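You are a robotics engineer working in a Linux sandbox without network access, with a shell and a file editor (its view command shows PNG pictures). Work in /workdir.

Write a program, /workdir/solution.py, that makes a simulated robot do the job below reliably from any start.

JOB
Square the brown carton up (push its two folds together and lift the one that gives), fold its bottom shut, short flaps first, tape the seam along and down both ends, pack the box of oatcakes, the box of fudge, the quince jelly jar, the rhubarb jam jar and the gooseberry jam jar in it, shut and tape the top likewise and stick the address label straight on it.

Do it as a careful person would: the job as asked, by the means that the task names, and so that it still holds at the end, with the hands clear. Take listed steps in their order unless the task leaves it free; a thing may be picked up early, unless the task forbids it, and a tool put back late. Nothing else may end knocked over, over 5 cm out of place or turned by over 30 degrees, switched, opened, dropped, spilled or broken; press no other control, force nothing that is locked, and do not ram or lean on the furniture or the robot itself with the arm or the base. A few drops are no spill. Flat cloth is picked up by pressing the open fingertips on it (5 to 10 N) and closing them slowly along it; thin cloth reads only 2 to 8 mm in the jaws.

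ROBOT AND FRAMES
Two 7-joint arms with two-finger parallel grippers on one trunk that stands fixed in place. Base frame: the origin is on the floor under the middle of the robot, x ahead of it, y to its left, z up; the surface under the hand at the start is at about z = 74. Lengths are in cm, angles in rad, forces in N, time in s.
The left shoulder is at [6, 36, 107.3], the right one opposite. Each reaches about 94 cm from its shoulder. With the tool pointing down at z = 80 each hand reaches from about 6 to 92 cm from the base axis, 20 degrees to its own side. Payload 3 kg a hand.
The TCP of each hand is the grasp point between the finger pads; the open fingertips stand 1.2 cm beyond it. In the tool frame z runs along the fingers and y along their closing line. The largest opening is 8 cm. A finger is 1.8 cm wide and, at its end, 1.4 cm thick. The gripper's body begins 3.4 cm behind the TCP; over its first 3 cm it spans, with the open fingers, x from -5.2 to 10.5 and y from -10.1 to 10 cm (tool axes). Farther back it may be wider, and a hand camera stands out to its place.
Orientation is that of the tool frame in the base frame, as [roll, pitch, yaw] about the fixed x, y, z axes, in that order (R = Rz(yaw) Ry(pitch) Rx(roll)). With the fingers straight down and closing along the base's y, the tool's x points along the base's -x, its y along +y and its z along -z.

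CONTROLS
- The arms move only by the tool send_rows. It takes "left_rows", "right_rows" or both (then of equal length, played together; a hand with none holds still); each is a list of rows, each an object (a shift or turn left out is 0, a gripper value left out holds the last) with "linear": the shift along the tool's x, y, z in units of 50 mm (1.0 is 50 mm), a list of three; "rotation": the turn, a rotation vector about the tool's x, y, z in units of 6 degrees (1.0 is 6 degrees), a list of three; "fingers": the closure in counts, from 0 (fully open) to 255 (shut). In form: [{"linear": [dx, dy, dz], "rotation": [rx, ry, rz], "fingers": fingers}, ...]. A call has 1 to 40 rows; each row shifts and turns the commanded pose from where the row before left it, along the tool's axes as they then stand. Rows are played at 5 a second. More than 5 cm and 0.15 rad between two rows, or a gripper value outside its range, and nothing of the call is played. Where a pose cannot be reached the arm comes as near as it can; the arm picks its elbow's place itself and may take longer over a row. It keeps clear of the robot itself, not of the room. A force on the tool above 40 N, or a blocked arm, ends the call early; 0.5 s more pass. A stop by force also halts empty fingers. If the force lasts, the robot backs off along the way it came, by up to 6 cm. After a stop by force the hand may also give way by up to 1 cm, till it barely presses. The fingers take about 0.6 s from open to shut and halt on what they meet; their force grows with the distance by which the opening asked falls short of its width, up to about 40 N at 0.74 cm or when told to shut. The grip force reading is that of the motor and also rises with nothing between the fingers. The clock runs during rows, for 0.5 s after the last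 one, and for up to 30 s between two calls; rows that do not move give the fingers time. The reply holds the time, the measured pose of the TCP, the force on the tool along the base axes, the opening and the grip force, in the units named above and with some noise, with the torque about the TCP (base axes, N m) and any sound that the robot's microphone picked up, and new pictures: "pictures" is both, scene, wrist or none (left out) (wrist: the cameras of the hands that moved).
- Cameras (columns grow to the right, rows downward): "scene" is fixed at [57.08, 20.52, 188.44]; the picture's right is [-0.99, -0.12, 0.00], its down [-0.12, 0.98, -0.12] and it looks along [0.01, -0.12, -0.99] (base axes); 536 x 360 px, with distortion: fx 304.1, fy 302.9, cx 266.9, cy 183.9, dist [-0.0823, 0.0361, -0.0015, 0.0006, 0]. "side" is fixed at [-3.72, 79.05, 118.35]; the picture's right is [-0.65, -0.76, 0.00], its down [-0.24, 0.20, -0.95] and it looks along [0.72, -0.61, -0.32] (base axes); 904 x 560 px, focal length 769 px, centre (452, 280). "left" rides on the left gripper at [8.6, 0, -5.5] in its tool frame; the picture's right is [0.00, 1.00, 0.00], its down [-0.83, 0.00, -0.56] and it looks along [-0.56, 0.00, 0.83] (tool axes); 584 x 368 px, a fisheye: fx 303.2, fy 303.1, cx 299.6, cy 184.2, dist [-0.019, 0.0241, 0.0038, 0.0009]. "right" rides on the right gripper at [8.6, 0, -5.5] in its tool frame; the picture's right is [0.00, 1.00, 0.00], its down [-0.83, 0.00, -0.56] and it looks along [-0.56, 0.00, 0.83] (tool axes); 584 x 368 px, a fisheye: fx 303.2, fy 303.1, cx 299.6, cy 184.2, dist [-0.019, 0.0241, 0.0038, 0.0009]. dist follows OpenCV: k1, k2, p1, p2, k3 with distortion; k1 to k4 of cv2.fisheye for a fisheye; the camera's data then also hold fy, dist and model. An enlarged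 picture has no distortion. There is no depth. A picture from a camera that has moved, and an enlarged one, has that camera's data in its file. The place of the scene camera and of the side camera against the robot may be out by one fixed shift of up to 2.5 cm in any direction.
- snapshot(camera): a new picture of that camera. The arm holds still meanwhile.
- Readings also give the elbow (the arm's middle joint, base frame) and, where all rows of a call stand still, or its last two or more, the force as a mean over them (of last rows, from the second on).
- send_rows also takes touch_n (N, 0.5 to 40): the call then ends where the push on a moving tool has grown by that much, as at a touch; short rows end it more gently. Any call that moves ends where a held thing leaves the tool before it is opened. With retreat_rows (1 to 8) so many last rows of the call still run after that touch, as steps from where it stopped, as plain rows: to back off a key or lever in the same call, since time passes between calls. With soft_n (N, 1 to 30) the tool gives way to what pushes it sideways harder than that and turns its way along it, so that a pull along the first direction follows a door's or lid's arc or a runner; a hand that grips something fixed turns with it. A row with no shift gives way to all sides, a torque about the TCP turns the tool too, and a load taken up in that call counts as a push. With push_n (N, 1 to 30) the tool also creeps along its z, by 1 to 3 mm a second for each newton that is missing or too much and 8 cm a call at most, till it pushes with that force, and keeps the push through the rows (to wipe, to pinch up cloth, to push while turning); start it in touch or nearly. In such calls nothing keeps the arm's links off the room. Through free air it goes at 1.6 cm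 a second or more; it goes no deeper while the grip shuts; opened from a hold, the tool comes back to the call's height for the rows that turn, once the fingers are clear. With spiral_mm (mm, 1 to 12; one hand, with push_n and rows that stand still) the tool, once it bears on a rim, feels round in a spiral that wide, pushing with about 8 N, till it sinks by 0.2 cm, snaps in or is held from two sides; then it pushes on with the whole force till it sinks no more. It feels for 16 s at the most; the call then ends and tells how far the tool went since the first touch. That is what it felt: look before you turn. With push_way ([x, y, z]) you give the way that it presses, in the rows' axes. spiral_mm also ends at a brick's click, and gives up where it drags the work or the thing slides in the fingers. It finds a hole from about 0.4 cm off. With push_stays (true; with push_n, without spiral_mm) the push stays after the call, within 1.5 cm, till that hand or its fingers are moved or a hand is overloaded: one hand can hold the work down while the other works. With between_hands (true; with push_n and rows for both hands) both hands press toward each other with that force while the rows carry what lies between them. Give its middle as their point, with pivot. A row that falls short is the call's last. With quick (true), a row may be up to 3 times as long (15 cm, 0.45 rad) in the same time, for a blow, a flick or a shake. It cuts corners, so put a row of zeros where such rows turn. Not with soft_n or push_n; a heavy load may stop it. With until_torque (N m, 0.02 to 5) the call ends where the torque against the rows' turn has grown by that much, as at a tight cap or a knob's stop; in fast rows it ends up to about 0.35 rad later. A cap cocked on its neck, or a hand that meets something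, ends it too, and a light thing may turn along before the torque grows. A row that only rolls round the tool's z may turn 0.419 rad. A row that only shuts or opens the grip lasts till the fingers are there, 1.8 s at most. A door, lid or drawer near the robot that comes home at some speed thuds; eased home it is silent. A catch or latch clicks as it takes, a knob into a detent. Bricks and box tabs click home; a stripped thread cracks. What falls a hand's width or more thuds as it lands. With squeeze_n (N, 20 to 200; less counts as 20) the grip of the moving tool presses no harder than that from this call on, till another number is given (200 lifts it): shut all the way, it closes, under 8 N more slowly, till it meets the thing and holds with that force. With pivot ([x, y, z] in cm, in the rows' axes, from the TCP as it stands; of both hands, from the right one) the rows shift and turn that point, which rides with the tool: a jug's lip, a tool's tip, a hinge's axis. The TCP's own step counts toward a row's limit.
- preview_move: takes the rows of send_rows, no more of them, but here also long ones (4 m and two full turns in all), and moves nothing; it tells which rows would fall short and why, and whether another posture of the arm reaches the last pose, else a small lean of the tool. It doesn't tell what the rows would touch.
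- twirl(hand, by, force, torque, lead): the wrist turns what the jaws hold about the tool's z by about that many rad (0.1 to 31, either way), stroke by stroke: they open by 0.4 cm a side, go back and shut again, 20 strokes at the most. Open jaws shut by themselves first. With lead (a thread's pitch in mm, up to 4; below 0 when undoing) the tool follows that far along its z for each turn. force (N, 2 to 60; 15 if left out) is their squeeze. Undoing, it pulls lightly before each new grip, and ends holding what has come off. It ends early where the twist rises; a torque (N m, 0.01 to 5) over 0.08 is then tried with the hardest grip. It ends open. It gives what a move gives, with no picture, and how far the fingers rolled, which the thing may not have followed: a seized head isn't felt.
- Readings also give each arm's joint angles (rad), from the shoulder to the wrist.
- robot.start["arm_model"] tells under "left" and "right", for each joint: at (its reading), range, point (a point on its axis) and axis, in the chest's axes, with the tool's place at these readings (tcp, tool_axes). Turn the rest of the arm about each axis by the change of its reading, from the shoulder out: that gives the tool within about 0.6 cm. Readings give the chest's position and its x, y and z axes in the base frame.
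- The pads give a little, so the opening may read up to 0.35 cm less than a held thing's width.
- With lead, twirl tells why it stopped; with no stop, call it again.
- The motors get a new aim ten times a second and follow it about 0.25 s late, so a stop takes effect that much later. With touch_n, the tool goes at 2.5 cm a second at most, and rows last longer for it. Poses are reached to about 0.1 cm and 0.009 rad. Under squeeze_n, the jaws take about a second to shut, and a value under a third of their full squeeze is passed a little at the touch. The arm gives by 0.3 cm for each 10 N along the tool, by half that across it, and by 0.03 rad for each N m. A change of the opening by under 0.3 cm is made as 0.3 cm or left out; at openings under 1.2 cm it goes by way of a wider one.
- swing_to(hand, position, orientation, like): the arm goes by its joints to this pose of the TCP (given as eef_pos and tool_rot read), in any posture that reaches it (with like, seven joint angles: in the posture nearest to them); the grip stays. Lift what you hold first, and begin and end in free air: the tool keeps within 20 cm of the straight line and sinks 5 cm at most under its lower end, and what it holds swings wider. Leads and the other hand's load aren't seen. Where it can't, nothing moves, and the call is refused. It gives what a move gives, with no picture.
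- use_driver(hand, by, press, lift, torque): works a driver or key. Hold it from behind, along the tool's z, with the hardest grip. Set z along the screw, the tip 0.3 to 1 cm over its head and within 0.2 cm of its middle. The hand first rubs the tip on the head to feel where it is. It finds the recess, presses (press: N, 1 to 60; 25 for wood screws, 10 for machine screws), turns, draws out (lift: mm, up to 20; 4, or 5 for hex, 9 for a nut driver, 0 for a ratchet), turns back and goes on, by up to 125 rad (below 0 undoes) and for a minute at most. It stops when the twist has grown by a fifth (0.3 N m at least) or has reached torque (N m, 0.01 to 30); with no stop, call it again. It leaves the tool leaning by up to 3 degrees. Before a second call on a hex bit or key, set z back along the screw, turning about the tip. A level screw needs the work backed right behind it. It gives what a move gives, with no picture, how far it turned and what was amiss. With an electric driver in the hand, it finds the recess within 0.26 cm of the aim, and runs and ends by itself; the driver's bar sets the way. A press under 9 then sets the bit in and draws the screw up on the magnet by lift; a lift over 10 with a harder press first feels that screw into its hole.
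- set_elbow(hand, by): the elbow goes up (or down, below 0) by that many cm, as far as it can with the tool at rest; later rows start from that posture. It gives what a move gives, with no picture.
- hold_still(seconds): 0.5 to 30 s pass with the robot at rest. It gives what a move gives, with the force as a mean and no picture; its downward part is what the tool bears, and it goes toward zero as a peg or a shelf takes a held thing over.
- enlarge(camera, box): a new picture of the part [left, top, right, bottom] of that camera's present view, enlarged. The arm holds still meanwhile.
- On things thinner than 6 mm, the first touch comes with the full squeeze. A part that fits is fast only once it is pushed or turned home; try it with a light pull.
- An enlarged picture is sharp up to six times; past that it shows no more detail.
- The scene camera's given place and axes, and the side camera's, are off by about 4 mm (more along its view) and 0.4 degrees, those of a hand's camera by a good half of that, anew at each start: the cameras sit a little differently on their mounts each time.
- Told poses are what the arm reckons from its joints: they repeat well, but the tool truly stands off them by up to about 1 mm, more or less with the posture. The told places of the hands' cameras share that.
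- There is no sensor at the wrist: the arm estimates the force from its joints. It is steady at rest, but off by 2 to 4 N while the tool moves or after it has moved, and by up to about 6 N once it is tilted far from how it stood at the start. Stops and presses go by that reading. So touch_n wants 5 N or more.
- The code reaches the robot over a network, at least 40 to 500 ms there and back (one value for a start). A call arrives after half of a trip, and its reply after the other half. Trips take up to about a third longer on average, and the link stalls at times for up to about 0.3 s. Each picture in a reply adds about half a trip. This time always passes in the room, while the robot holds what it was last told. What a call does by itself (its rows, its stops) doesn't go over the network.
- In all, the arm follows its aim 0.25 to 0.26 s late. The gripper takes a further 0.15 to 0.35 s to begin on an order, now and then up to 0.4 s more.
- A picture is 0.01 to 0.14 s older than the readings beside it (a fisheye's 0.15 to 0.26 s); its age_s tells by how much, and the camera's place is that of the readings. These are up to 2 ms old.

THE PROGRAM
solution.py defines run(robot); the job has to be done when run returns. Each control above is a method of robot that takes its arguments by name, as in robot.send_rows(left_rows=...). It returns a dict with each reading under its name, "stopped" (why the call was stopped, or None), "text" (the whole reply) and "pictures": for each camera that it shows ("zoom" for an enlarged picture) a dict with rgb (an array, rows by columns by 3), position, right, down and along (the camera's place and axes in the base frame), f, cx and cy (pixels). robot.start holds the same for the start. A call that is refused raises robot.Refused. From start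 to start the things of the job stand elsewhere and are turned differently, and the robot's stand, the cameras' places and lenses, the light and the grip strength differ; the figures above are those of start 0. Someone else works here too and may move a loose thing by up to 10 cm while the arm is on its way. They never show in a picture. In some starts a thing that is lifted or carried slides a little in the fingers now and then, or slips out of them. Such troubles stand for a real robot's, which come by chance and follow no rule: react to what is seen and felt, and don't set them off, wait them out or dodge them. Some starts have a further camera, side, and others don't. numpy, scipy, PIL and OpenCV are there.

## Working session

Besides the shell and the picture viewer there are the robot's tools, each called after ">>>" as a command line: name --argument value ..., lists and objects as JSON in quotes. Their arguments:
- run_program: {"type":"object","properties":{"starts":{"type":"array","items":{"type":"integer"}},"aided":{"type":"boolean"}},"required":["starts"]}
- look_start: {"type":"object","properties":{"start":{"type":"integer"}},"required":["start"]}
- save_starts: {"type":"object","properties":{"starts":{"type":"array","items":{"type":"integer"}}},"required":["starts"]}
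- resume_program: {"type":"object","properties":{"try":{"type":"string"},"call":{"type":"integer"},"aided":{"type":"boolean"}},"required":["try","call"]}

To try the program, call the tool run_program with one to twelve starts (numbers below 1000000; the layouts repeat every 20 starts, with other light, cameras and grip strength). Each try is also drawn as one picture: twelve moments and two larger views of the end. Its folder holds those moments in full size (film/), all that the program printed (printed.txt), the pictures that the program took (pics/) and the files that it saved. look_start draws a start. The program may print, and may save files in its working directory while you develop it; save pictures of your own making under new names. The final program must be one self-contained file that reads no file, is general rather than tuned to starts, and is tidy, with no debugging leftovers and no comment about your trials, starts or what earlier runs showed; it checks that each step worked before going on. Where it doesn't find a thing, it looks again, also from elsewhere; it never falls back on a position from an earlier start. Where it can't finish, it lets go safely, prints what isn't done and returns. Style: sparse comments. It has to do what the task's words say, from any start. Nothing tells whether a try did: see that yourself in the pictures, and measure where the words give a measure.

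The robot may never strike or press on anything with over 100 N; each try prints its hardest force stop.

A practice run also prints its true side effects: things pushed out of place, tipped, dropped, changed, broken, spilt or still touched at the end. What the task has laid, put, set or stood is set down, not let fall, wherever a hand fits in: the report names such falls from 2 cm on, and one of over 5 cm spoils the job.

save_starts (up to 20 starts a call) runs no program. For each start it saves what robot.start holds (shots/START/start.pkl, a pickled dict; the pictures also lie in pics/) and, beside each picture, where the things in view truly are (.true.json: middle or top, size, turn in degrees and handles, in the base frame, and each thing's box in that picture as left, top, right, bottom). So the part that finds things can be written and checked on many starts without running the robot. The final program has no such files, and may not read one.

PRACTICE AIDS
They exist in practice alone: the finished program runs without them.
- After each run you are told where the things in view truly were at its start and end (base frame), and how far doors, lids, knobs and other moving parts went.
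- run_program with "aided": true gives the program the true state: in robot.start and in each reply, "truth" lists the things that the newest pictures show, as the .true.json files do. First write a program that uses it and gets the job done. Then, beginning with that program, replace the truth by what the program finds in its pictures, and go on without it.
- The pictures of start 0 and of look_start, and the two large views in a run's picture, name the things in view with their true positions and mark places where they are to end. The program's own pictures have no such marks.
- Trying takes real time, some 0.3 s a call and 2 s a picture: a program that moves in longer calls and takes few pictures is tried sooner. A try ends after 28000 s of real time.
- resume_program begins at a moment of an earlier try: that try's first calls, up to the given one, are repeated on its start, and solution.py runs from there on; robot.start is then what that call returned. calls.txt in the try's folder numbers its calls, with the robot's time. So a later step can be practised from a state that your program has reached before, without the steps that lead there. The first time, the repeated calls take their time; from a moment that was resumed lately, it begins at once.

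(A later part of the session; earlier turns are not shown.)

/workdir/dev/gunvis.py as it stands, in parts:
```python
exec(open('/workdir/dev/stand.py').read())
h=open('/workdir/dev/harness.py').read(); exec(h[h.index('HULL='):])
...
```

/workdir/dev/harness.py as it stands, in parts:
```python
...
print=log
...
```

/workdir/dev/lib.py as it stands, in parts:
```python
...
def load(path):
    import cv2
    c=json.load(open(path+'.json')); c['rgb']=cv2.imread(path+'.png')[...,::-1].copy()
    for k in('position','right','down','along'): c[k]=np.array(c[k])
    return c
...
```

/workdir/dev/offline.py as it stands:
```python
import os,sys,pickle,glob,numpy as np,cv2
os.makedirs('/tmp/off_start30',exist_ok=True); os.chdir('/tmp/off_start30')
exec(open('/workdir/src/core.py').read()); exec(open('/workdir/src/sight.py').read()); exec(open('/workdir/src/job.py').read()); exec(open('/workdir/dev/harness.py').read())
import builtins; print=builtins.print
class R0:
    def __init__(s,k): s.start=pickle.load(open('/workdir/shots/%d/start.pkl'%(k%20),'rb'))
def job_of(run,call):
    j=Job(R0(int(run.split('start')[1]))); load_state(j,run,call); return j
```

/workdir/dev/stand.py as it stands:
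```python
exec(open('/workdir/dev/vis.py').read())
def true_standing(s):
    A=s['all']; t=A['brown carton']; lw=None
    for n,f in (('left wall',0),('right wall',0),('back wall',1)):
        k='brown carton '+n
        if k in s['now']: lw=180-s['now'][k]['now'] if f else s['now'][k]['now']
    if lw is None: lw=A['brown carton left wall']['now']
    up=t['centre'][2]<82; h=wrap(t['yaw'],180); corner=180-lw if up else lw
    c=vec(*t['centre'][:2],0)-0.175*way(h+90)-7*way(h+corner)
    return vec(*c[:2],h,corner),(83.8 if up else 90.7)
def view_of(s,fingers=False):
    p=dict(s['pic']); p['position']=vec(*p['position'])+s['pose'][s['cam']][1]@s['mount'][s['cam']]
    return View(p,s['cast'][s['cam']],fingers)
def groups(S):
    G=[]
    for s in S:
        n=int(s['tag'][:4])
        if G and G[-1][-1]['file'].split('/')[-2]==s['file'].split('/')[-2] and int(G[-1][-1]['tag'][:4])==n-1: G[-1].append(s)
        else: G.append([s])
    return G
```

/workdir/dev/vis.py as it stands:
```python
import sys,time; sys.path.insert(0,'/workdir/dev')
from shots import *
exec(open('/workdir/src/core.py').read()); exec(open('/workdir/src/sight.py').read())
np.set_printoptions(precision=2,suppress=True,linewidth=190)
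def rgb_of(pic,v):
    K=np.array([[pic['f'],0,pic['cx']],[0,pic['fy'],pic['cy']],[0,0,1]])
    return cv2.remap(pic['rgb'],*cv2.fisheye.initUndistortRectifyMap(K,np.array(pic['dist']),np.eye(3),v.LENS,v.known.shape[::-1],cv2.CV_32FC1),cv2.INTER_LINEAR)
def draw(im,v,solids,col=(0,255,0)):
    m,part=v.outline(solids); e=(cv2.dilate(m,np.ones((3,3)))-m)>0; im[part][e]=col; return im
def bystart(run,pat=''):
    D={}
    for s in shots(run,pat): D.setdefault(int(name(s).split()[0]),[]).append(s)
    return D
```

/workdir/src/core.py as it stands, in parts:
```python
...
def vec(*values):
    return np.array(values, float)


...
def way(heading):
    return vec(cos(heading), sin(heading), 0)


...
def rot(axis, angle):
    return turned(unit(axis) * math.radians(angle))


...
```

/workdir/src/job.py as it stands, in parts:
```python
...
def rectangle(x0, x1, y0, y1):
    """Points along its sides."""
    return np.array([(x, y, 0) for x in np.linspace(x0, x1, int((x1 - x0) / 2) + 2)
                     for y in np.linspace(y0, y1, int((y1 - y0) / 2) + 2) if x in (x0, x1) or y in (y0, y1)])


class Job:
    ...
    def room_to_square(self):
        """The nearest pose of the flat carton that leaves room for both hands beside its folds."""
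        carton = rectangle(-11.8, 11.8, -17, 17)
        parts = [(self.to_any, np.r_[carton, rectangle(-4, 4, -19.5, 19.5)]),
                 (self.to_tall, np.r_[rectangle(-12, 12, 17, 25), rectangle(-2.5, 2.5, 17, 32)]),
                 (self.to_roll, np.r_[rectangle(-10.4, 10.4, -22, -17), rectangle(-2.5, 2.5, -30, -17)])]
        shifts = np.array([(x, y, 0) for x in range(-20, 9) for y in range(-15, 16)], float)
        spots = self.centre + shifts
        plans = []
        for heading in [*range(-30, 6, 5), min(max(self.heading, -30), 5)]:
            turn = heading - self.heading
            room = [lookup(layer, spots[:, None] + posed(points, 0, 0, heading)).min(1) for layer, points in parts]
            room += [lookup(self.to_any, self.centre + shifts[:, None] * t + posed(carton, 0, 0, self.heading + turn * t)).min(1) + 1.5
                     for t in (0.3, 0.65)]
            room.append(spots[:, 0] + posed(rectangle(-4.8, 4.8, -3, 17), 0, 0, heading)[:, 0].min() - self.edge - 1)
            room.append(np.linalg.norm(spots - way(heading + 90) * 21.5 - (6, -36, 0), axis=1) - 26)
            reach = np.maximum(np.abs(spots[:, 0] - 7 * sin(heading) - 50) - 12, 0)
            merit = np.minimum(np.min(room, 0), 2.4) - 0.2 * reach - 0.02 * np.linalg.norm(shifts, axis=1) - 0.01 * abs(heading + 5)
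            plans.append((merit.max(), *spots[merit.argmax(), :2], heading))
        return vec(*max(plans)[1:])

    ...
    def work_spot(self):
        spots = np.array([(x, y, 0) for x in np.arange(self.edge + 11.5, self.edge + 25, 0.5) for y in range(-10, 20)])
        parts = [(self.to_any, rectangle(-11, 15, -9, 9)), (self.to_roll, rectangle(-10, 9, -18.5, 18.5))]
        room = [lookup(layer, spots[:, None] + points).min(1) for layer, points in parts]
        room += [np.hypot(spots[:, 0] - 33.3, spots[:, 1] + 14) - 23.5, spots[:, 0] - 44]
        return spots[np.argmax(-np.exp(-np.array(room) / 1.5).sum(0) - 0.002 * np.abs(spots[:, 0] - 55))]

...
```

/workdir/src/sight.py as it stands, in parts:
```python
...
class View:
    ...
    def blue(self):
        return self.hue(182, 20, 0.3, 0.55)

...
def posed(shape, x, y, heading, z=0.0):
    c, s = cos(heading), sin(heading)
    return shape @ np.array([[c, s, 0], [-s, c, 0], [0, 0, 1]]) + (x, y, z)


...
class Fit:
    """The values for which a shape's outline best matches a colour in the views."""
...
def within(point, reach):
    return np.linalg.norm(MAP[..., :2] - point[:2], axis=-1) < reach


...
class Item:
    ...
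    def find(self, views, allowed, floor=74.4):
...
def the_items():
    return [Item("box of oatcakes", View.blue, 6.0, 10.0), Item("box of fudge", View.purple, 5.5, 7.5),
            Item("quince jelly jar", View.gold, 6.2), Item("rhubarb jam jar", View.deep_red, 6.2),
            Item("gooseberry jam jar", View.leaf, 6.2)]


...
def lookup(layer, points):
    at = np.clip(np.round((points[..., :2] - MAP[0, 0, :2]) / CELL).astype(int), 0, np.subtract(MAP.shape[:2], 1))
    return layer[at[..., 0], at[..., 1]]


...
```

View /tmp/m.png

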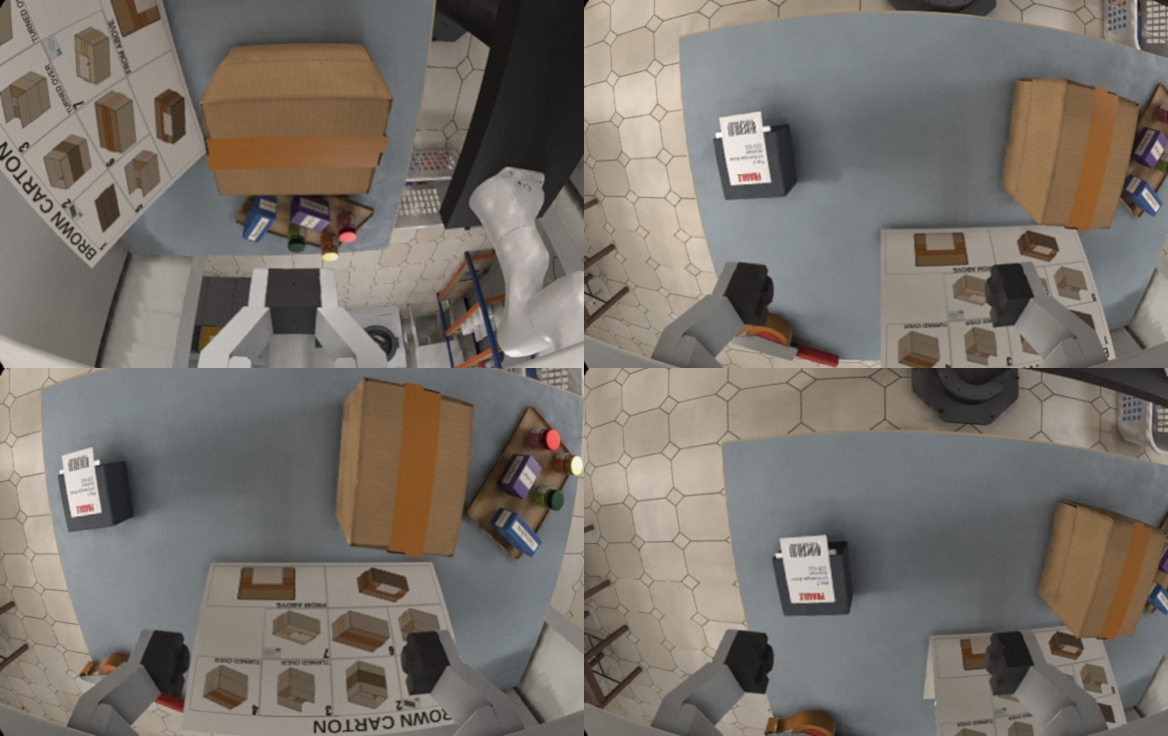

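```bash
cd /workdir; awk '/=== STEP 6/{f=1} f' runs/074_start57/log.txt | grep -B22 -m1 RETRY | cut -c1-170; grep "^edge" runs/074_start57/log.txt | tail -1 | cut -c60-300;  ls runs/074_start57/shot*pick* | head -12 | sed 's/runs.074_start57.//' | tr '\n' ' '
```

```text
#203 splay:1449 t=408 L[54.2 14.9 94.9] F[ 1  1 -1] w0.00 R[54.2 -6.8 94.9] F[-3 -2 -2] w0.00 | [53.7, 11.3, 79.0] -1.0/90 bt=-70 ft=-70
#204 ready:704 t=410 L[ 54.2  14.9 106. ] F[0 0 0] w0.00 R[ 54.2  -6.8 106. ] F[-2 -2 -2] w0.00
#205 ready:706 t=411 L[ 54.1  17.  114. ] F[-1  0  0] w0.00
#206 ready:706 t=413 R[ 54.1  -9.  114. ] F[ 0 -3 -1] w0.00
SEE [54.14  4.02  0.  ] -> [53.75  4.19 -0.75] 0 [ 94.   0. -69.   2. -74.] [528 0.002 0.10] cpu 0.6 | true [53.7, 11.3, 79.0] -1.0/90 bt=-70 Bw=93 fb=90 ft=-70 lt=0 lw=8
#209 aside:709 t=416 R[ 53.4 -22.8 112.1] F[-1  0 -2] w0.00
#210 pick:1467 t=419 L[ 62.4  38.1 102.6] F[-1  0  1] w0.00
#211 pick:1468 t=421 L[ 62.4  38.1 102.6] F[0 0 1] w7.94
#213 pick:1474 t=426 L[64.  39.8 86.6] F[0 0 1] w7.94
#215 pick:1484 t=428 L[ 64.   39.8 101.6] F[-2  1  0] w7.94
#216 pick:1467 t=431 L[ 62.8  24.4 102.6] F[-1  2 -1] w7.94
#217 pick:1468 t=432
#219 pick:1474 t=437 L[64.  39.5 86.7] F[1 2 0] w7.94
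#221 pick:1484 t=440 L[ 64.   39.6 101.6] F[-1  2  1] w7.94
#222 pick:1467 t=443 L[ 56.8  46.1 102.6] F[-1  1  1] w7.94
#223 pick:1468 t=444
#225 pick:1474 t=448 L[64.  39.4 86.5] F[0 1 0] w7.94
#227 pick:1484 t=451 L[ 64.1  39.5 101.5] F[1 0 0] w7.94
#228 pick:1467 t=454 L[ 70.9  38.1 102.5] F[-2  2  0] w7.94
#229 pick:1468 t=455
#231 pick:1474 t=460 L[63.6 39.8 86.7] F[0 2 0] w7.94
#233 pick:1484 t=462 L[ 63.6  39.8 101.8] F[0 2 0] w7.94
RETRY Trouble('the box of oatcakes could not be taken') [('pack', 1541), ('put_logged', 1735), ('put_in', 1501), ('pick', 1485)] [86 0.165 0.00] [167 0.135 0.00] [133 0.1
12.83] items [array([63.71, 38.24, 94.01]), array([55.47, 30.27,  3.57]), array([43.99, 39.  ,  0.  ]), array([45.68, 30.1 ,  0.  ]), array([52.82, 39.49,  0.  ])] mount {'left': array([-0.11,  0.15,  0.  ]), 'right': array([-0.02, -0.26,  0
shot_045_0212_pick_left.pkl shot_046_0214_pick_left.pkl shot_047_0218_pick_left.pkl shot_048_0220_pick_left.pkl shot_049_0224_pick_left.pkl shot_050_0226_pick_left.pkl shot_051_0230_pick_left.pkl shot_052_0232_pick_left.pkl shot_055_0242_pick_left.pkl shot_056_0244_pick_left.pkl shot_057_0248_pick_left.pkl shot_058_0250_pick_left.pkl 
```

```bash
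cd /workdir && sed -n 1,260p src/sight.py
```

```text
# The table as a map with cells of half a centimetre.
CELL = 0.5
MAP = np.stack(np.meshgrid(np.arange(15, 110, CELL), np.arange(-85, 85, CELL), [0.0], indexing="ij"), -1)[:, :, 0]


def ramp(value, start, end):
    return np.clip((value - start) / (end - start), 0, 1)


def blur(image, sigma):
    return cv2.GaussianBlur(image.astype(np.float32), (0, 0), sigma)


class View:
    """A hand camera's picture without distortion, its colours taken relative to the table's."""
    LENS = np.array([[290.0, 0, 400], [0, 290.0, 230], [0, 0, 1]])

    def __init__(self, picture, cast=(0.0, 0.0), fingers=False):
        self.eye = vec(*picture["position"])
        self.axes = np.array([picture[k] for k in ("right", "down", "along")], float)
        lens = np.array([[picture["f"], 0, picture["cx"]], [0, picture.get("fy", picture["f"]), picture["cy"]], [0, 0, 1]])
        model = cv2.fisheye if picture.get("model") == "fisheye" else cv2
        maps = model.initUndistortRectifyMap(lens, vec(*picture.get("dist", [0] * 4)), np.eye(3), self.LENS,
                                             (800, 430 if fingers else 315), cv2.CV_32FC1)
        rgb = picture["rgb"].astype(np.float32)
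        self.known = cv2.remap(np.ones(rgb.shape[:2], np.float32), *maps, cv2.INTER_LINEAR) > 0.99
        r, g, b = np.log(cv2.remap(blur(rgb, 0.7), *maps, cv2.INTER_LINEAR, borderMode=cv2.BORDER_REPLICATE) + 6).transpose(2, 0, 1)
        self.warm, self.green, self.light = r - b - cast[0], g - (r + b) / 2 - cast[1], (r + g + b) / 3

    def project(self, points):
        seen = (points - self.eye) @ (self.LENS @ self.axes).T
        return np.clip(seen[..., :2] / np.maximum(seen[..., 2:], 1e-3), -3000, 3000)

    def ground(self, layer, height):
        """The layer as it would lie on the map at that height; NaN where it is not seen."""
        at = self.project(MAP + Z * height).astype(np.float32)
        layer = np.where(self.known, blur(layer, 1), np.nan).astype(np.float32)
        return cv2.remap(layer, at[..., 0], at[..., 1], cv2.INTER_NEAREST, borderValue=np.nan)

    def outline(self, solids, last=1):
        """Mask of the convex solids and the part of the picture that it covers. With last=0 the last solid hides the others."""
        at = self.project(solids)
        size = self.known.shape[::-1]
        low = np.clip(at.min((0, 1)) - 8, 0, np.subtract(size, 1)).astype(int)
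        high = np.clip(at.max((0, 1)) + 9, low + 1, size).astype(int)
        mask = np.zeros((high - low)[::-1], np.uint8)
        for number, corners in enumerate(((at - low) * 16).astype(np.int32), 1):
            cv2.fillConvexPoly(mask, cv2.convexHull(corners), last if number == len(solids) else 1, cv2.LINE_8, 4)
        return mask, (slice(low[1], high[1]), slice(low[0], high[0]))

    def hide(self, solids):
        solids = solids[((solids - self.eye) @ self.axes[2]).min(1) > 3]
        if len(solids):
            mask, part = self.outline(solids)
            self.known[part] &= mask == 0

    def stripe(self, point, across):
        """How much redder the colour is about the point than beside the width of the tape."""
        offsets = vec(-1.5, -1, -0.5, 0.5, 1, 1.5, -5, -4.4, -3.8, 3.8, 4.4, 5)
        at = self.project(point + across * offsets[:, None]).astype(np.float32)
        red = np.where(self.known, blur(self.warm / 2 - self.green, 1), np.nan)
        red = cv2.remap(red, at[None, :, 0], at[None, :, 1], cv2.INTER_NEAREST, borderValue=np.nan)[0]
        return np.nan_to_num(np.median(red[:6]) - np.median(red[6:]))

    # How much each pixel looks like a material, from 0 to 1.

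    def hue(self, angle, spread, least, full):
        warm = self.warm - 0.15
        off = np.abs(wrap(np.degrees(np.arctan2(self.green, warm)) - angle))
        return ramp(off, spread * 1.3, spread * 0.7) * ramp(np.hypot(warm, self.green), least, full)

    def table(self):
        return ramp(np.hypot(self.warm, self.green * 2), 0.12, 0.06)

    def card(self):
        return ramp(self.warm, 0.12, 0.5) * ramp(np.abs(self.green - 0.07 * self.warm), 0.13, 0.06)

    def red(self):
        return self.hue(-24, 12, 0.2, 0.7)

    def vivid(self):
        return np.maximum(self.red(), ramp(self.warm, 0.72, 0.98))

    def deep_red(self):
        return self.red() * ramp(self.warm - 0.62 * cv2.dilate(self.warm * self.red(), np.ones((15, 15))), 0, 0.3)

    def gold(self):
        return self.hue(19, 7.5, 0.1, 0.3)

    def leaf(self):
        return ramp(self.green - 0.4 * np.abs(self.warm), 0.06, 0.2)

    def purple(self):
        return self.hue(-123, 30, 0.1, 0.25)

    def blue(self):
        return self.hue(182, 20, 0.3, 0.55)

    def paper(self):
        light = cv2.morphologyEx(self.light, cv2.MORPH_CLOSE, np.ones((7, 7)))
        brightest = cv2.dilate(blur(light, 2), np.ones((41, 41)))
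        return ramp(light - brightest, -0.55, -0.15) * ramp(np.hypot(self.warm - 0.15, self.green), 0.4, 0.25)


def overlay(views, colour, height):
    """The mean of what the views show at each cell of the map."""
    layers = np.array([v.ground(colour(v), height) for v in views])
    return np.nansum(layers, 0) / np.maximum(np.isfinite(layers).sum(0), 1)


def table_cast(picture):
    """The table is the bluest large surface in front of the robot."""
    view = View(picture)
    area = (MAP[..., 0] > 45) & (MAP[..., 0] < 72) & (np.abs(MAP[..., 1]) < 55)
    colours = np.array([view.ground(layer, TABLE)[area] for layer in (view.warm, view.green)]).T
    colours = colours[np.isfinite(colours[:, 0])]
    low, high = np.percentile(colours[:, 0], [8, 28])
    return np.median(colours[(colours[:, 0] >= low) & (colours[:, 0] <= high)], 0)


def table_edge(views):
    share = overlay(views, View.table, TABLE)[:, np.abs(MAP[0, :, 1]) < 50].mean(1)
    rise = [share[i:i + 6].mean() - share[max(i - 6, 0):i].mean() - 0.5 * share[:i].mean() for i in range(1, 100)]
    return MAP[1 + int(np.argmax(rise)), 0, 0]


# Shapes are arrays of convex solids, each given by its corners.

def block(low, high):
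    return np.array([[(x, y, z) for x in (low[0], high[0]) for y in (low[1], high[1]) for z in (low[2], high[2])]], float)


def drum(radius, bottom, top, x=0.0, y=0.0):
    return np.array([[vec(x, y, z) + way(a) * radius for a in range(0, 360, 20) for z in (bottom, top)]])


def join(*shapes):
    most = max(s.shape[1] for s in shapes)
    return np.concatenate([s[:, np.arange(most) % s.shape[1]] for s in shapes])


def posed(shape, x, y, heading, z=0.0):
    c, s = cos(heading), sin(heading)
    return shape @ np.array([[c, s, 0], [-s, c, 0], [0, 0, 1]]) + (x, y, z)


def carton_shape(corner, upper, lower):
    """The standing carton about its middle; upper and lower are the angles of the flaps: far, left, near, right."""
    slant = way(corner) * 7
    corners = [X * 10 - slant, X * 10 + slant, slant - X * 10, -slant - X * 10]
    plates = []
    for i in range(4):
        a, b = corners[i], corners[(i + 1) % 4]
        run = (b - a) / (20 if i % 2 else 14)
        out = vec(run[1], -run[0], 0)
        plates.append((a - Z * 4.8, b - a, Z * 9.6, out * 0.35))
        for up, angle in ((Z, upper[i]), (-Z, lower[i])):
            plates.append((a + run * 0.25 + up * (4.8 if i % 2 else 4.45), b - a - run * 0.5,
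                           (up * cos(angle) - out * sin(angle)) * 7, (out * cos(angle) + up * sin(angle)) * 0.35))
    return np.c_[np.ones(8), block((0, 0, 0), (1, 1, 1))[0]] @ np.array(plates)


STRAIGHT, CLOSED = (0,) * 4, (90,) * 4


def lying_shape(corner):
    """The open carton on its long wall, its openings along x."""
    return carton_shape(corner, STRAIGHT, STRAIGHT) @ np.array([-Y, Z, -X]) + Z * (TABLE + 0.35 + 7 * sin(corner))


class Fit:
    """The values for which a shape's outline best matches a colour in the views."""

    def __init__(self, views, colour, shape, guesses, spreads, scales=(0, 5, 2), stiff=0.0):
        self.views, self.shape = views, shape
        self.colours = [colour(v).astype(np.float32) for v in views]
        self.values, spreads = None, vec(*spreads)
        self.random = np.random.default_rng(0)
        for scale in scales:
            if scale:
                layers = [self.contrast(v, c, scale) for v, c in zip(views, self.colours)]
            else:
                layers = [(c - 0.2 - 0.8 * v.table() * (1 - c)) * v.known for v, c in zip(views, self.colours)]
            if self.values is None:
                self.values = first = vec(*max(guesses, key=lambda guess: self.score(layers, guess)))

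            def merit(values):
                return self.score(layers, values) - (scale or 10) * np.sum(stiff * np.abs(values - first))
            self.climb(merit, np.diag(spreads * (scale or 10) / 10)[spreads > 0])
        self.merit = self.score(layers, self.values)
        self.measure()

    @staticmethod
    def contrast(view, colour, scale):
        weight = view.known.astype(np.float32)
        return (colour - blur(colour * weight, scale) / np.maximum(blur(weight, scale), 1e-3)) * weight

    @staticmethod
    def outline(view, solids):
        return view.outline(solids)

    def score(self, layers, values):
        solids = self.shape(*values)
        outlines = [view.outline(solids) for view in self.views]
        return sum(float((layer[part] * mask).sum()) for layer, (mask, part) in zip(layers, outlines))

    def climb(self, merit, basis):
        """An evolution strategy: the cloud of trial values moves to its best members and takes their shape."""
        size, best = len(basis), (merit(self.values), self.values)
        middle, spread = np.zeros(size), np.eye(size)
        for _ in range(4 + size):
            trials = self.random.multivariate_normal(middle, spread, 8 + 4 * size)
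            merits = np.array([merit(self.values + t @ basis) for t in trials])
            elite = trials[np.argsort(-merits)[:2 + size]]
            best = max(best, (merits.max(), self.values + elite[0] @ basis), key=lambda pair: pair[0])
            spread = 0.4 * spread + 0.6 * (elite - middle).T @ (elite - middle) / len(elite)
            middle = elite.mean(0)
        last = self.values + middle @ basis
        self.values = last if merit(last) >= best[0] else best[1]

    def measure(self):
        """Shares of the colour within and around the outline, and of bare table within it."""
        sums = np.zeros(5)
        for view, colour in zip(self.views, self.colours):
            mask, part = self.outline(view, self.shape(*self.values))
            inner = cv2.erode(mask, np.ones((3, 3))) * view.known[part]
            rim = (cv2.dilate(mask, np.ones((15, 15))) - cv2.dilate(mask, np.ones((5, 5)))) * view.known[part]
            sums += [inner.sum(), rim.sum(), (colour[part] * inner).sum(), (colour[part] * rim).sum(), (view.table()[part] * inner).sum()]
        self.pixels = sums[0]
        self.inside, self.around, self.bare = sums[2:] / np.maximum(sums[[0, 1, 0]], 1)


def within(point, reach):
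    return np.linalg.norm(MAP[..., :2] - point[:2], axis=-1) < reach


def seek(layer, size, allowed, fit, good):
    """Try the fit where patches of that size stand out on the map; None if it is nowhere good."""
    patch, surround = (cv2.blur(layer.astype(np.float32), (int(s / CELL) | 1,) * 2) for s in (size, 2.2 * size))
    merit = np.where(allowed, blur(patch - 0.7 * surround, 1), 0)
    for _ in range(3):
        if merit.max() < 0.1:
            break
        spot = MAP[np.unravel_index(np.argmax(merit), merit.shape)]
        found = fit(*spot[:2])
        if good(found):
            return found
        merit[within(spot, size)] = 0
    return None


def find_flat(views, allowed):
    flat = lying_shape(2)

    def fit(x, y):
        guesses = [(x, y + dy, a) for dy in (-6, -3, 0, 3, 6) for a in range(-40, 41, 10)]
        return Fit(views, View.card, lambda *pose: posed(flat, *pose), guesses, (1.5, 1.5, 5))
    layer = overlay(views, lambda v: v.card() * ramp(v.warm, 0.76, 0.68), TABLE + 0.8)
    return seek(layer, 22, allowed, fit, lambda f: f.inside > 0.9 and f.around < 0.35)
```

```bash
cd /workdir && sed -n '/^class Item/,$p' src/sight.py; cat > /tmp/a.py <<'EOF'
exec(open('/workdir/dev/stand.py').read())
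import glob
S=[pickle.load(open(f,'rb')) for f in sorted(glob.glob('/workdir/runs/074_start57/shot_04[56]*'))]
for s in S: s['pic']['rgb']=cv2.imdecode(s['pic']['rgb'],1)
V=[view_of(s,True) for s in S]; print(S[0]['now']['box of oatcakes'])
it=the_items()[0]; it.pose=vec(63.7,38.2,94)
_m=Fit.measure
def m(self): _m(self); print('  fit',np.round(self.values,1),'in %.2f around %.2f bare %.2f'%(self.inside,self.around,self.bare))
Fit.measure=m
for vs in (V[:1],V[1:],V): print(it.find(vs,within(it.pose,5)))
ims=[np.hstack([s['pic']['rgb'][...,::-1][:330,100:500],cv2.cvtColor((v.blue()*255).astype(np.uint8)[50:380,200:600],cv2.COLOR_GRAY2BGR)]) for s,v in zip(S,V)]
cv2.imwrite('/tmp/m.png',np.vstack(ims))
EOF
python3 /tmp/a.py | cut -c1-330
```

```text
class Item:
    """A box, known by the colour around its top, or a jar, known by its lid."""

    def __init__(self, name, tint, height, length=None):
        self.name, self.tint, self.height, self.length = name, tint, height, length
        self.pose, self.packed = None, False

    def shape(self, extent):
        """The extent is how far the colour shows down a box's sides, or out to a lid's rim."""
        if self.length:
            return block((-self.length / 2, -2, self.height - np.clip(extent, 1.5, self.height)), (self.length / 2, 2, self.height))
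        return drum(extent, self.height - 0.8, self.height)

    def colour(self, view):
        colour = cv2.morphologyEx(self.tint(view).astype(np.float32), cv2.MORPH_OPEN, np.ones((3, 3)))
        if self.length:
            size = int(min(1500 / (view.eye[2] - 80), 120)) | 1
            joined = cv2.morphologyEx(((colour > 0.5) & view.known).astype(np.uint8), cv2.MORPH_CLOSE, np.ones((size, size)))
            for contour in cv2.findContours(joined, cv2.RETR_EXTERNAL, cv2.CHAIN_APPROX_SIMPLE)[0]:
                cv2.fillConvexPoly(colour, cv2.convexHull(contour), 1.0)
        return colour

    def find(self, views, allowed, floor=74.4):
        def fit(x, y):
            turns = range(0, 180, 12) if self.length else [0]
            guesses = [(x + dx, y + dy, a, extent) for dx in (-1, 0, 1) for dy in (-1, 0, 1) for a in turns
                       for extent in ((2, 4, 5.5) if self.length else (1.9,))]
            return Fit(views, self.colour, lambda x, y, heading, extent: posed(self.shape(extent), x, y, heading, floor),
                       guesses, (0.6, 0.6, 5, 1) if self.length else (0.6, 0.6, 0, 0.1), (8, 4, 2))
        return seek(overlay(views, self.colour, floor + self.height - 0.5), 5 if self.length else 3.5, allowed, fit,
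                    lambda f: f.inside > 0.75 and f.around < 0.3 and (self.length or 1.4 < f.values[3] < 2.4))


def the_items():
    return [Item("box of oatcakes", View.blue, 6.0, 10.0), Item("box of fudge", View.purple, 5.5, 7.5),
            Item("quince jelly jar", View.gold, 6.2), Item("rhubarb jam jar", View.deep_red, 6.2),
            Item("gooseberry jam jar", View.leaf, 6.2)]


def footprint(solids, margin=0.0):
    cells = np.zeros(MAP.shape[:2], np.uint8)
    for corners in ((solids[..., :2] - MAP[0, 0, :2]) / CELL * 16).astype(np.int32):
        cv2.fillConvexPoly(cells, cv2.convexHull(corners[:, ::-1].copy()), 1, cv2.LINE_8, 4)
    return distances(cells) <= margin


def distances(cells):
    return cv2.distanceTransform((cells == 0).astype(np.uint8), cv2.DIST_L2, cv2.DIST_MASK_PRECISE) * CELL


def lookup(layer, points):
    at = np.clip(np.round((points[..., :2] - MAP[0, 0, :2]) / CELL).astype(int), 0, np.subtract(MAP.shape[:2], 1))
    return layer[at[..., 0], at[..., 1]]


def occupied(views, edge, carton):
    """Cells where no view shows the table or the flat carton, and those of them that show neither wood nor tape gun."""
    def shows(colour):
        return np.nan_to_num([v.ground(colour(v), TABLE) for v in views]).max(0) > 0.5

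    def solid(cells):
        return cv2.morphologyEx(cells.astype(np.uint8), cv2.MORPH_OPEN, np.ones((3, 3))) > 0
    taken = solid(~shows(View.table) & (MAP[..., 0] > edge + 1) & ~footprint(carton, 1.0))
    return taken, solid(taken & ~shows(lambda v: ramp(v.warm, 0.3, 0.4)))
{'name': 'box of oatcakes', 'centre': [63.8, 38.3, 77.4], 'size': [10.0, 4.0, 6.0], 'yaw': -86.0, 'tilt': 0, 'foot_top_z': [74.4, 80.4]}
  fit [64.2 38.5 94.3  1.5] in 0.89 around 0.00 bare 0.13
<__main__.Fit object at 0x7f270a767a10>
  fit [63.6 43.3 95.   2.4] in 0.36 around 0.02 bare 0.29
None
  fit [63.7 38.4 93.8  0.5] in 0.70 around 0.00 bare 0.14
  fit [63.7 38.1 93.6  6.6] in 0.60 around 0.00 bare 0.14
None
```

View /tmp/m.png

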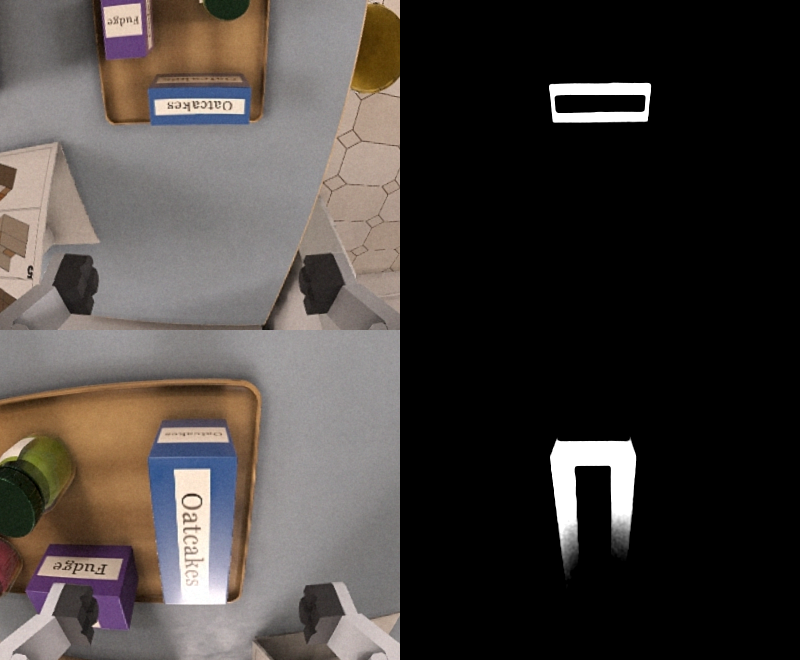

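```bash
cd /workdir && cat > /tmp/a.py <<'EOF'
import json,glob,numpy as np
for k in range(20):
    T={}
    for f in glob.glob('/workdir/shots/%d/pics/*.true.json'%k):
        d=json.load(open(f)); d=d if isinstance(d,list) else d.get('things',d)
        T.update({t['name']:t for t in d})
    s=''
    for n in ('box of oatcakes','box of fudge','quince jelly jar','rhubarb jam jar','gooseberry jam jar'):
        if n in T: c=T[n]['centre']; s+=' %3.0f(%2.0f,%2.0f)'%(np.hypot(c[0]-6,c[1]-36),c[0],c[1])
        else: s+='     -     '
    print(k,s,'| carton',T.get('brown carton',{}).get('centre'),T.get('brown carton',{}).get('yaw'),'leaf',T.get('carton leaflet',{}).get('centre'))
EOF
python3 /tmp/a.py; grep -n -B3 -A12 -m1 "^GUNPOSE" runs/074_start50/log.txt | grep -E "RETRY|GUNPOSE|take_gun" | cut -c1-200; grep -E "RETRY|GUNPOSE|take_gun" runs/074_start50/log.txt | sed -n 1,22p | cut -c1-190
```

```text
0   65(70,51)  63(69,40)  49(55,38)  57(63,32)  56(61,44) | carton [63.1, 11.4, 74.2] -83.0 leaf None
1   48(54,37)  37(43,40)  42(44,54)  34(38,48)  45(50,47) | carton [45.9, 12.6, 74.2] -91.0 leaf [75.7, 7.0, 87.3]
2   43(47,48)  54(58,51)  58(64,38)  62(66,47)  50(56,42) | carton [50.9, 13.8, 74.2] -86.0 leaf None
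3   74(79,27)  65(71,34)  73(78,46)  64(69,44)  74(80,38) | carton [66.2, 1.9, 74.2] -114.0 leaf None
4   81(87,43)  71(76,44)  73(76,59)  66(70,52)  78(82,52) | carton [64.7, 17.0, 74.2] -107.0 leaf None
5   49(54,44)  56(62,36)  48(52,25)  56(61,26)  46(52,34) | carton [57.3, 6.0, 74.2] -85.0 leaf None
6   70(76,37)  63(68,29)  50(56,37)  54(59,28)  59(65,38) | carton [64.8, 3.3, 74.2] -100.0 leaf None
7   58(64,36)  48(54,41)  55(58,55)  47(50,50)  57(62,47) | carton None None leaf None
8   48(53,26)  56(62,32)  68(72,22)  66(72,31)  59(63,23) | carton [61.8, -1.6, 74.2] -110.0 leaf None
9   43(48,27)  50(56,35)  62(67,26)  59(65,35)  53(58,25) | carton [47.7, 1.3, 74.2] -87.0 leaf [81.1, -6.3, 87.3]
10   60(65,41)  53(59,32)  40(46,38)  44(50,30)  49(55,40) | carton [50.5, -1.3, 74.2] -94.0 leaf None
11   45(47,53)  51(56,46)  43(49,34)  52(58,37)  42(47,42) | carton [52.3, 15.9, 74.2] -98.0 leaf None
12   55(61,41)  44(50,40)  43(45,53)  37(42,45)  49(53,49) | carton [46.3, 13.9, 74.2] -74.0 leaf [78.8, 5.4, 87.3]
13   59(65,35)  67(73,42)  78(84,34)  77(83,42)  69(75,33) | carton [56.1, 9.7, 74.2] -65.0 leaf None
14   40(45,44)  45(50,34)  35(39,25)  44(48,25)  35(41,34) | carton [45.4, 5.7, 74.2] -90.0 leaf [75.5, -3.3, 87.3]
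15   58(64,35)  47(52,34)  44(48,48)  39(44,40)  50(56,43) | carton [47.3, 6.9, 74.2] -103.0 leaf [80.5, -3.3, 87.3]
16   42(48,31)  49(55,40)  61(67,32)  59(65,41)  53(58,31) | carton [58.1, 8.5, 74.2] -88.0 leaf None
17   58(64,38)  50(56,31)  38(44,39)  40(46,30)  47(53,40) | carton [53.5, 10.9, 74.2] -100.0 leaf [84.7, 0.8, 87.3]
18   64(70,38)  66(71,27)  53(57,23)  61(65,19)  56(62,31) | carton [64.6, -1.6, 74.2] -81.0 leaf None
19   38(43,43)  49(54,45)  53(59,32)  57(62,40)  45(51,36) | carton [40.1, 10.4, 74.2] -70.0 leaf [70.7, 1.8, 87.3]
104:GUNPOSE gun [ 59.3 -26.5  80.3] head -30 slope 7 roll 94 TRUE gun [ 59.5 -26.5  80.1] head -30 slope 7 roll 90 ERR end 0.4 roll 0.2
#93 take_gun:1141 t=194 R[ 56.6 -36.1 106.2] F[ 1 -1  1] w4.24 | [58.1, 9.5, 85.9] 177.0/90
#95 take_gun:1148 t=197 R[ 53.5 -35.7  83.3] F[1 0 0] w4.83
#96 take_gun:1149 t=200 R[ 53.5 -35.7  78.3] F[1 0 1] w4.83
#97 take_gun:1149 t=202 R[ 53.5 -35.7  78.3] F[ 1 -2  0] w2.19
#99 take_gun:1153 t=205 L[52.1  3.1 92.6] F[-1  1  5] w4.22 R[ 59.5 -29.4  93.3] F[ 0  2 -1] w0.00 | [58.2, 9.4, 85.9] 177.0/90 bb=88 fb=87 stopped in row 11 (right hand): the held thing lef
RETRY Slip('stopped in row 11 (right hand): the held thing left the tool; the commanded pose is now the measured one') [('seal', 1382), ('take_gun', 1153)] [190 0.001 0.01] [171 0.000 0.00]
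GUNPOSE gun [ 59.3 -26.5  80.3] head -30 slope 7 roll 94 TRUE gun [ 59.5 -26.5  80.1] head -30 slope 7 roll 90 ERR end 0.4 roll 0.2
GUNPOSE gun [ 62.  -35.9  74.6] head 14 slope 4 roll -2 TRUE gun [ 61.7 -36.   74. ] head 14 slope -0 roll 0 ERR end 0.5 roll 0.6
#148 take_gun:1141 t=332 R[ 58.1 -40.4 106.2] F[ 1 -1  0] w8.00 | [57.7, 9.2, 85.9] 177.0/90
#150 take_gun:1148 t=336 R[ 54.7 -40.2  83.2] F[ 0 -1  1] w4.81
#151 take_gun:1149 t=337 L[52.9  3.1 92.5] F[-1  0  5] w4.20 R[ 54.7 -40.2  82.8] F[-1 -1  1] w4.81 | [57.7, 9.2, 85.9] 177.0/90 bb=88 fb=87 stopped in row 2 (right hand): the force on the t
RETRY Trouble('stopped in row 2 (right hand): the force on the tool passed its limit at 41 N (the readings are from after the stop); the [('seal', 1382), ('take_gun', 1149)] [183 0.000 0.01]
#164 take_gun:1141 t=359 R[ 57.8 -40.2 106.2] F[0 1 0] w4.81 | [57.2, 8.9, 85.9] 177.0/90
#166 take_gun:1148 t=363 R[ 54.8 -40.3  83.3] F[0 1 2] w4.81
#167 take_gun:1149 t=364 L[52.4  2.8 92.5] F[-2  1  8] w4.20 R[ 54.9 -40.4  82.8] F[1 0 2] w4.81 | [57.2, 8.9, 85.9] 177.0/90 bb=88 fb=87 stopped in row 2 (right hand): the force on the tool
#168 take_gun:1155 t=365
#169 take_gun:1156 t=368 R[ 54.8 -40.4 108.8] F[ 1 -2  0] w8.00
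#170 take_gun:1141 t=369 R[ 57.8 -40.3 106.3] F[-1 -1  2] w8.00 | [57.2, 8.9, 85.9] 177.0/90 bb=89 fb=88
#172 take_gun:1148 t=372 R[ 54.8 -40.2  83.3] F[1 0 1] w4.81 | [57.2, 8.9, 85.9] 177.0/90 bb=88 fb=87
#173 take_gun:1149 t=373 L[52.4  2.8 92.7] F[-1  0  6] w4.22 R[ 54.8 -40.3  82.8] F[-2  0  4] w4.79 | [57.2, 8.8, 85.9] 177.0/90 bb=87 fb=85 stopped in row 2 (right hand): the force on the t
#174 take_gun:1155 t=374
#175 take_gun:1156 t=377 R[ 54.9 -40.2 108.8] F[0 0 1] w8.00
```

```bash
cd /workdir && cat > /tmp/a.py <<'EOF'
exec(open('/workdir/dev/offline.py').read())
seen=set()
for f in sorted(glob.glob('/workdir/runs/0*/state_*_3.pkl'),reverse=True):
    run=f.split('/')[-2]; k=int(run.split('start')[1])%20
    if k in seen: continue
    seen.add(k); d=pickle.load(open(f,'rb')); c,h=d['centre'],d['heading']
    w=c-way(h)*35.8-way(h+90)*.85
    print(run,np.round(c[:2],1),round(h),'wrist',np.round(w[:2]),'to left %.1f'%np.hypot(w[0]-6,w[1]-36),'to right %.1f'%np.hypot(w[0]-6,w[1]+36),'corner %.0f'%d['corner'])
print(sorted(seen))
EOF
python3 /tmp/a.py
```

```text
074_start59 [41.3  7.7] -4 wrist [ 6. 10.] to left 26.4 to right 45.6 corner 77
074_start58 [ 59.8 -10. ] -25 wrist [27.  4.] to left 38.1 to right 45.2 corner 79
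074_start57 [47.9 -0.2] -9 wrist [12.  5.] to left 31.9 to right 41.3 corner 77
074_start56 [49.1  0.6] -17 wrist [15. 10.] to left 27.0 to right 47.2 corner 78
074_start55 [44.5  3.3] -6 wrist [9. 6.] to left 30.1 to right 42.1 corner 76
074_start54 [44.3 -1. ] -28 wrist [12. 15.] to left 21.9 to right 51.3 corner 77
074_start53 [54.7  6.9] -4 wrist [19.  9.] to left 30.3 to right 46.4 corner 77
074_start52 [43.2  9. ] -2 wrist [7. 9.] to left 26.9 to right 45.2 corner 77
074_start51 [45.9  6.5] -24 wrist [13. 20.] to left 17.2 to right 56.7 corner 75
074_start50 [49.4 -1.2] -13 wrist [14.  6.] to left 31.2 to right 42.8 corner 77
069_start48 [59.1 -7.1] -19 wrist [25.  4.] to left 37.3 to right 44.2 corner 77
069_start47 [52.3  3.5] -15 wrist [18. 12.] to left 26.6 to right 49.4 corner 77
069_start46 [57.5 -0.1] -29 wrist [26. 16.] to left 27.8 to right 56.0 corner 77
069_start45 [48.8 -2.7] -27 wrist [16. 13.] to left 25.6 to right 49.7 corner 77
069_start42 [48.2 11.8] -2 wrist [12. 12.] to left 24.4 to right 48.9 corner 78
069_start41 [38.5  6.8] -14 wrist [ 4. 14.] to left 21.7 to right 50.5 corner 76
063_start23 [60.2  3.8] -5 wrist [24.  6.] to left 35.4 to right 45.7 corner 77
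058_start20 [58.1  6. ] -28 wrist [26. 22.] to left 24.5 to right 61.6 corner 76
[0, 1, 2, 3, 5, 6, 7, 8, 10, 11, 12, 13, 14, 15, 16, 17, 18, 19]
```

```bash
cd /workdir && cp -r src /tmp/src_074 && python3 - <<'EOF'
p='src/job.py'; s=open(p).read()
s=s.replace("""            room.append(np.linalg.norm(spots - way(heading + 90) * 21.5 - (6, -36, 0), axis=1) - 26)
""","""            # The right wrist has to stay away from both shoulders.
            room.append(np.linalg.norm(spots - way(heading + 90) * 21.5 - (6, -36, 0), axis=1) - 26)
            room.append(np.linalg.norm(spots + rot(Z, heading) @ (-35.8, 4.7, 0) - (6, 36, 0), axis=1) - 21)
""")
s=s.replace("""        room += [np.hypot(spots[:, 0] - 33.3, spots[:, 1] + 14) - 23.5, spots[:, 0] - 44]
""","""        # Within the left arm's reach, and not too near for the right arm to tape the near end.
        x, y, _ = spots.T
        room += [81 - np.hypot(x + 4, y - 34), np.hypot(x - 33.3, y + 14) - 23.5, x - 44]
""").replace("- 0.002 * np.abs(spots[:, 0] - 55))]","- 0.002 * np.abs(x - 55))]")
open(p,'w').write(s)
EOF
cat > dev/plans.py <<'EOF'
exec(open('/workdir/dev/offline.py').read())
seen={}
for f in sorted(glob.glob('/workdir/runs/0*/state_*_2.pkl'),reverse=True):
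    run=f.split('/')[-2]; k=int(run.split('start')[1])%20
    if k not in seen: seen[k]=(run,int(f.split('_')[-2]))
for k,(run,call) in sorted(seen.items()):
    j=job_of(run,call); t=j.room_to_square(); c=vec(*t[:2],0); h=t[2]
    carton=rectangle(-11.8,11.8,-17,17)
    parts=[(j.to_any,np.r_[carton,rectangle(-4,4,-19.5,19.5)]),(j.to_tall,np.r_[rectangle(-12,12,17,25),rectangle(-2.5,2.5,17,32)]),(j.to_roll,np.r_[rectangle(-10.4,10.4,-22,-17),rectangle(-2.5,2.5,-30,-17)])]
    r=[lookup(l,c+posed(p,0,0,h)).min() for l,p in parts]+[c[0]+posed(rectangle(-4.8,4.8,-3,17),0,0,h)[:,0].min()-j.edge-1,np.linalg.norm(c-way(h+90)*21.5-(6,-36,0))-26,np.linalg.norm(c+rot(Z,h)@(-35.8,4.7,0)-(6,36,0))-21]
    s=j.work_spot(); x,y,_=s
    r2=[lookup(l,s+p).min() for l,p in [(j.to_any,rectangle(-11,15,-9,9)),(j.to_roll,rectangle(-10,9,-18.5,18.5))]]+[81-np.hypot(x+4,y-34),np.hypot(x-33.3,y+14)-23.5,x-44]
    print(k,'edge',j.edge,'flat',np.round(t),np.round(r,1),'spot',s[:2],np.round(r2,1))
EOF
python3 dev/plans.py
```

```text
0 edge 42.5 flat [ 55.   1. -30.] [ 3.6  2.5  3.5  6.  16.8  3. ] spot [56.5  5. ] [ 7.5  6.  13.9  6.5 12.5]
1 edge 27.5 flat [37.  5.  0.] [ 5.   2.5  2.5  3.9 11.1  5.2] spot [48.5  9. ] [ 3.5  4.5 22.9  4.1  4.5]
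2 edge 37.0 flat [47.  6. -5.] [ 6.2  2.8  2.7  4.2 18.3  2.4] spot [54.  9.] [ 7.   8.5 17.8  7.4 10. ]
3 edge 47.0 flat [59. -1. -5.] [ 5.3  2.5  2.8  6.3 27.1 13.7] spot [58.5  4. ] [ 8.5  7.8 11.7  7.5 14.5]
5 edge 37.0 flat [ 46.  -7. -30.] [4.  2.2 7.1 2.2 4.9 2.9] spot [57.5  0. ] [ 4.5  4.  10.7  4.5 13.5]
6 edge 42.0 flat [ 51.  -5. -30.] [ 5.3  2.5  6.3  2.6 10.7  4.1] spot [59.  1.] [ 7.1  6.   9.9  6.3 15. ]
7 edge 42.0 flat [51.  2. -5.] [ 3.9  2.5  2.5  2.6 19.9  6.6] spot [54.5  7. ] [ 6.5  6.5 16.6  6.3 10.5]
8 edge 47.0 flat [ 58. -13. -20.] [ 3.8  2.7  2.8  4.5 18.8 17.1] spot [60.5 -5. ] [ 6.5  6.1  5.6  5.2 16.5]
10 edge 37.0 flat [ 47.  -8. -15.] [ 3.5  4.7  2.5  3.5 10.  10.5] spot [56.  3.] [ 5.5  5.5 13.5  4.9 12. ]
11 edge 32.5 flat [40.  5. -5.] [ 3.9  1.5  2.5  1.9 11.9  2.5] spot [49.5  9. ] [ 4.   3.5 21.9  4.6  5.5]
12 edge 32.0 flat [42.  4. -5.] [ 5.2  2.5  2.5  4.1 13.   3.2] spot [48.5 11. ] [ 4.   6.5 23.7  5.8  4.5]
13 edge 42.0 flat [55.  2. -5.] [ 6.1  2.5  3.   6.9 24.   8.2] spot [56.5  4. ] [ 6.5  7.  13.5  5.9 12.5]
14 edge 27.5 flat [ 41.  -5. -25.] [1.1 1.  1.  7.3 2.7 1.4] spot [49.5  8. ] [ 2.   0.  21.5  3.8  5.5]
15 edge 32.0 flat [44. -1. -5.] [ 6.7  2.9  2.8  5.6 12.2  8.6] spot [51.5  7. ] [ 5.   5.  19.3  4.3  7.5]
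16 edge 37.0 flat [ 46.  -5. -20.] [3.2 3.  2.7 2.7 8.6 4.7] spot [56.  2.] [ 5.   5.5 13.   4.3 12. ]
17 edge 37.0 flat [ 47.  -7. -15.] [ 3.   3.   4.1  3.7 10.6  8.8] spot [54.  4.] [ 4.   5.  15.7  3.9 10. ]
18 edge 47.5 flat [ 59. -14. -25.] [ 3.4  2.8  2.5  4.6 17.7 16.5] spot [60.5 -7. ] [10.   5.   4.6  4.6 16.5]
19 edge 27.0 flat [40.  3. -5.] [ 6.7  3.   2.5  7.4 10.8  4.7] spot [48.  8.] [ 0.   2.9 22.9  3.   4. ]
```

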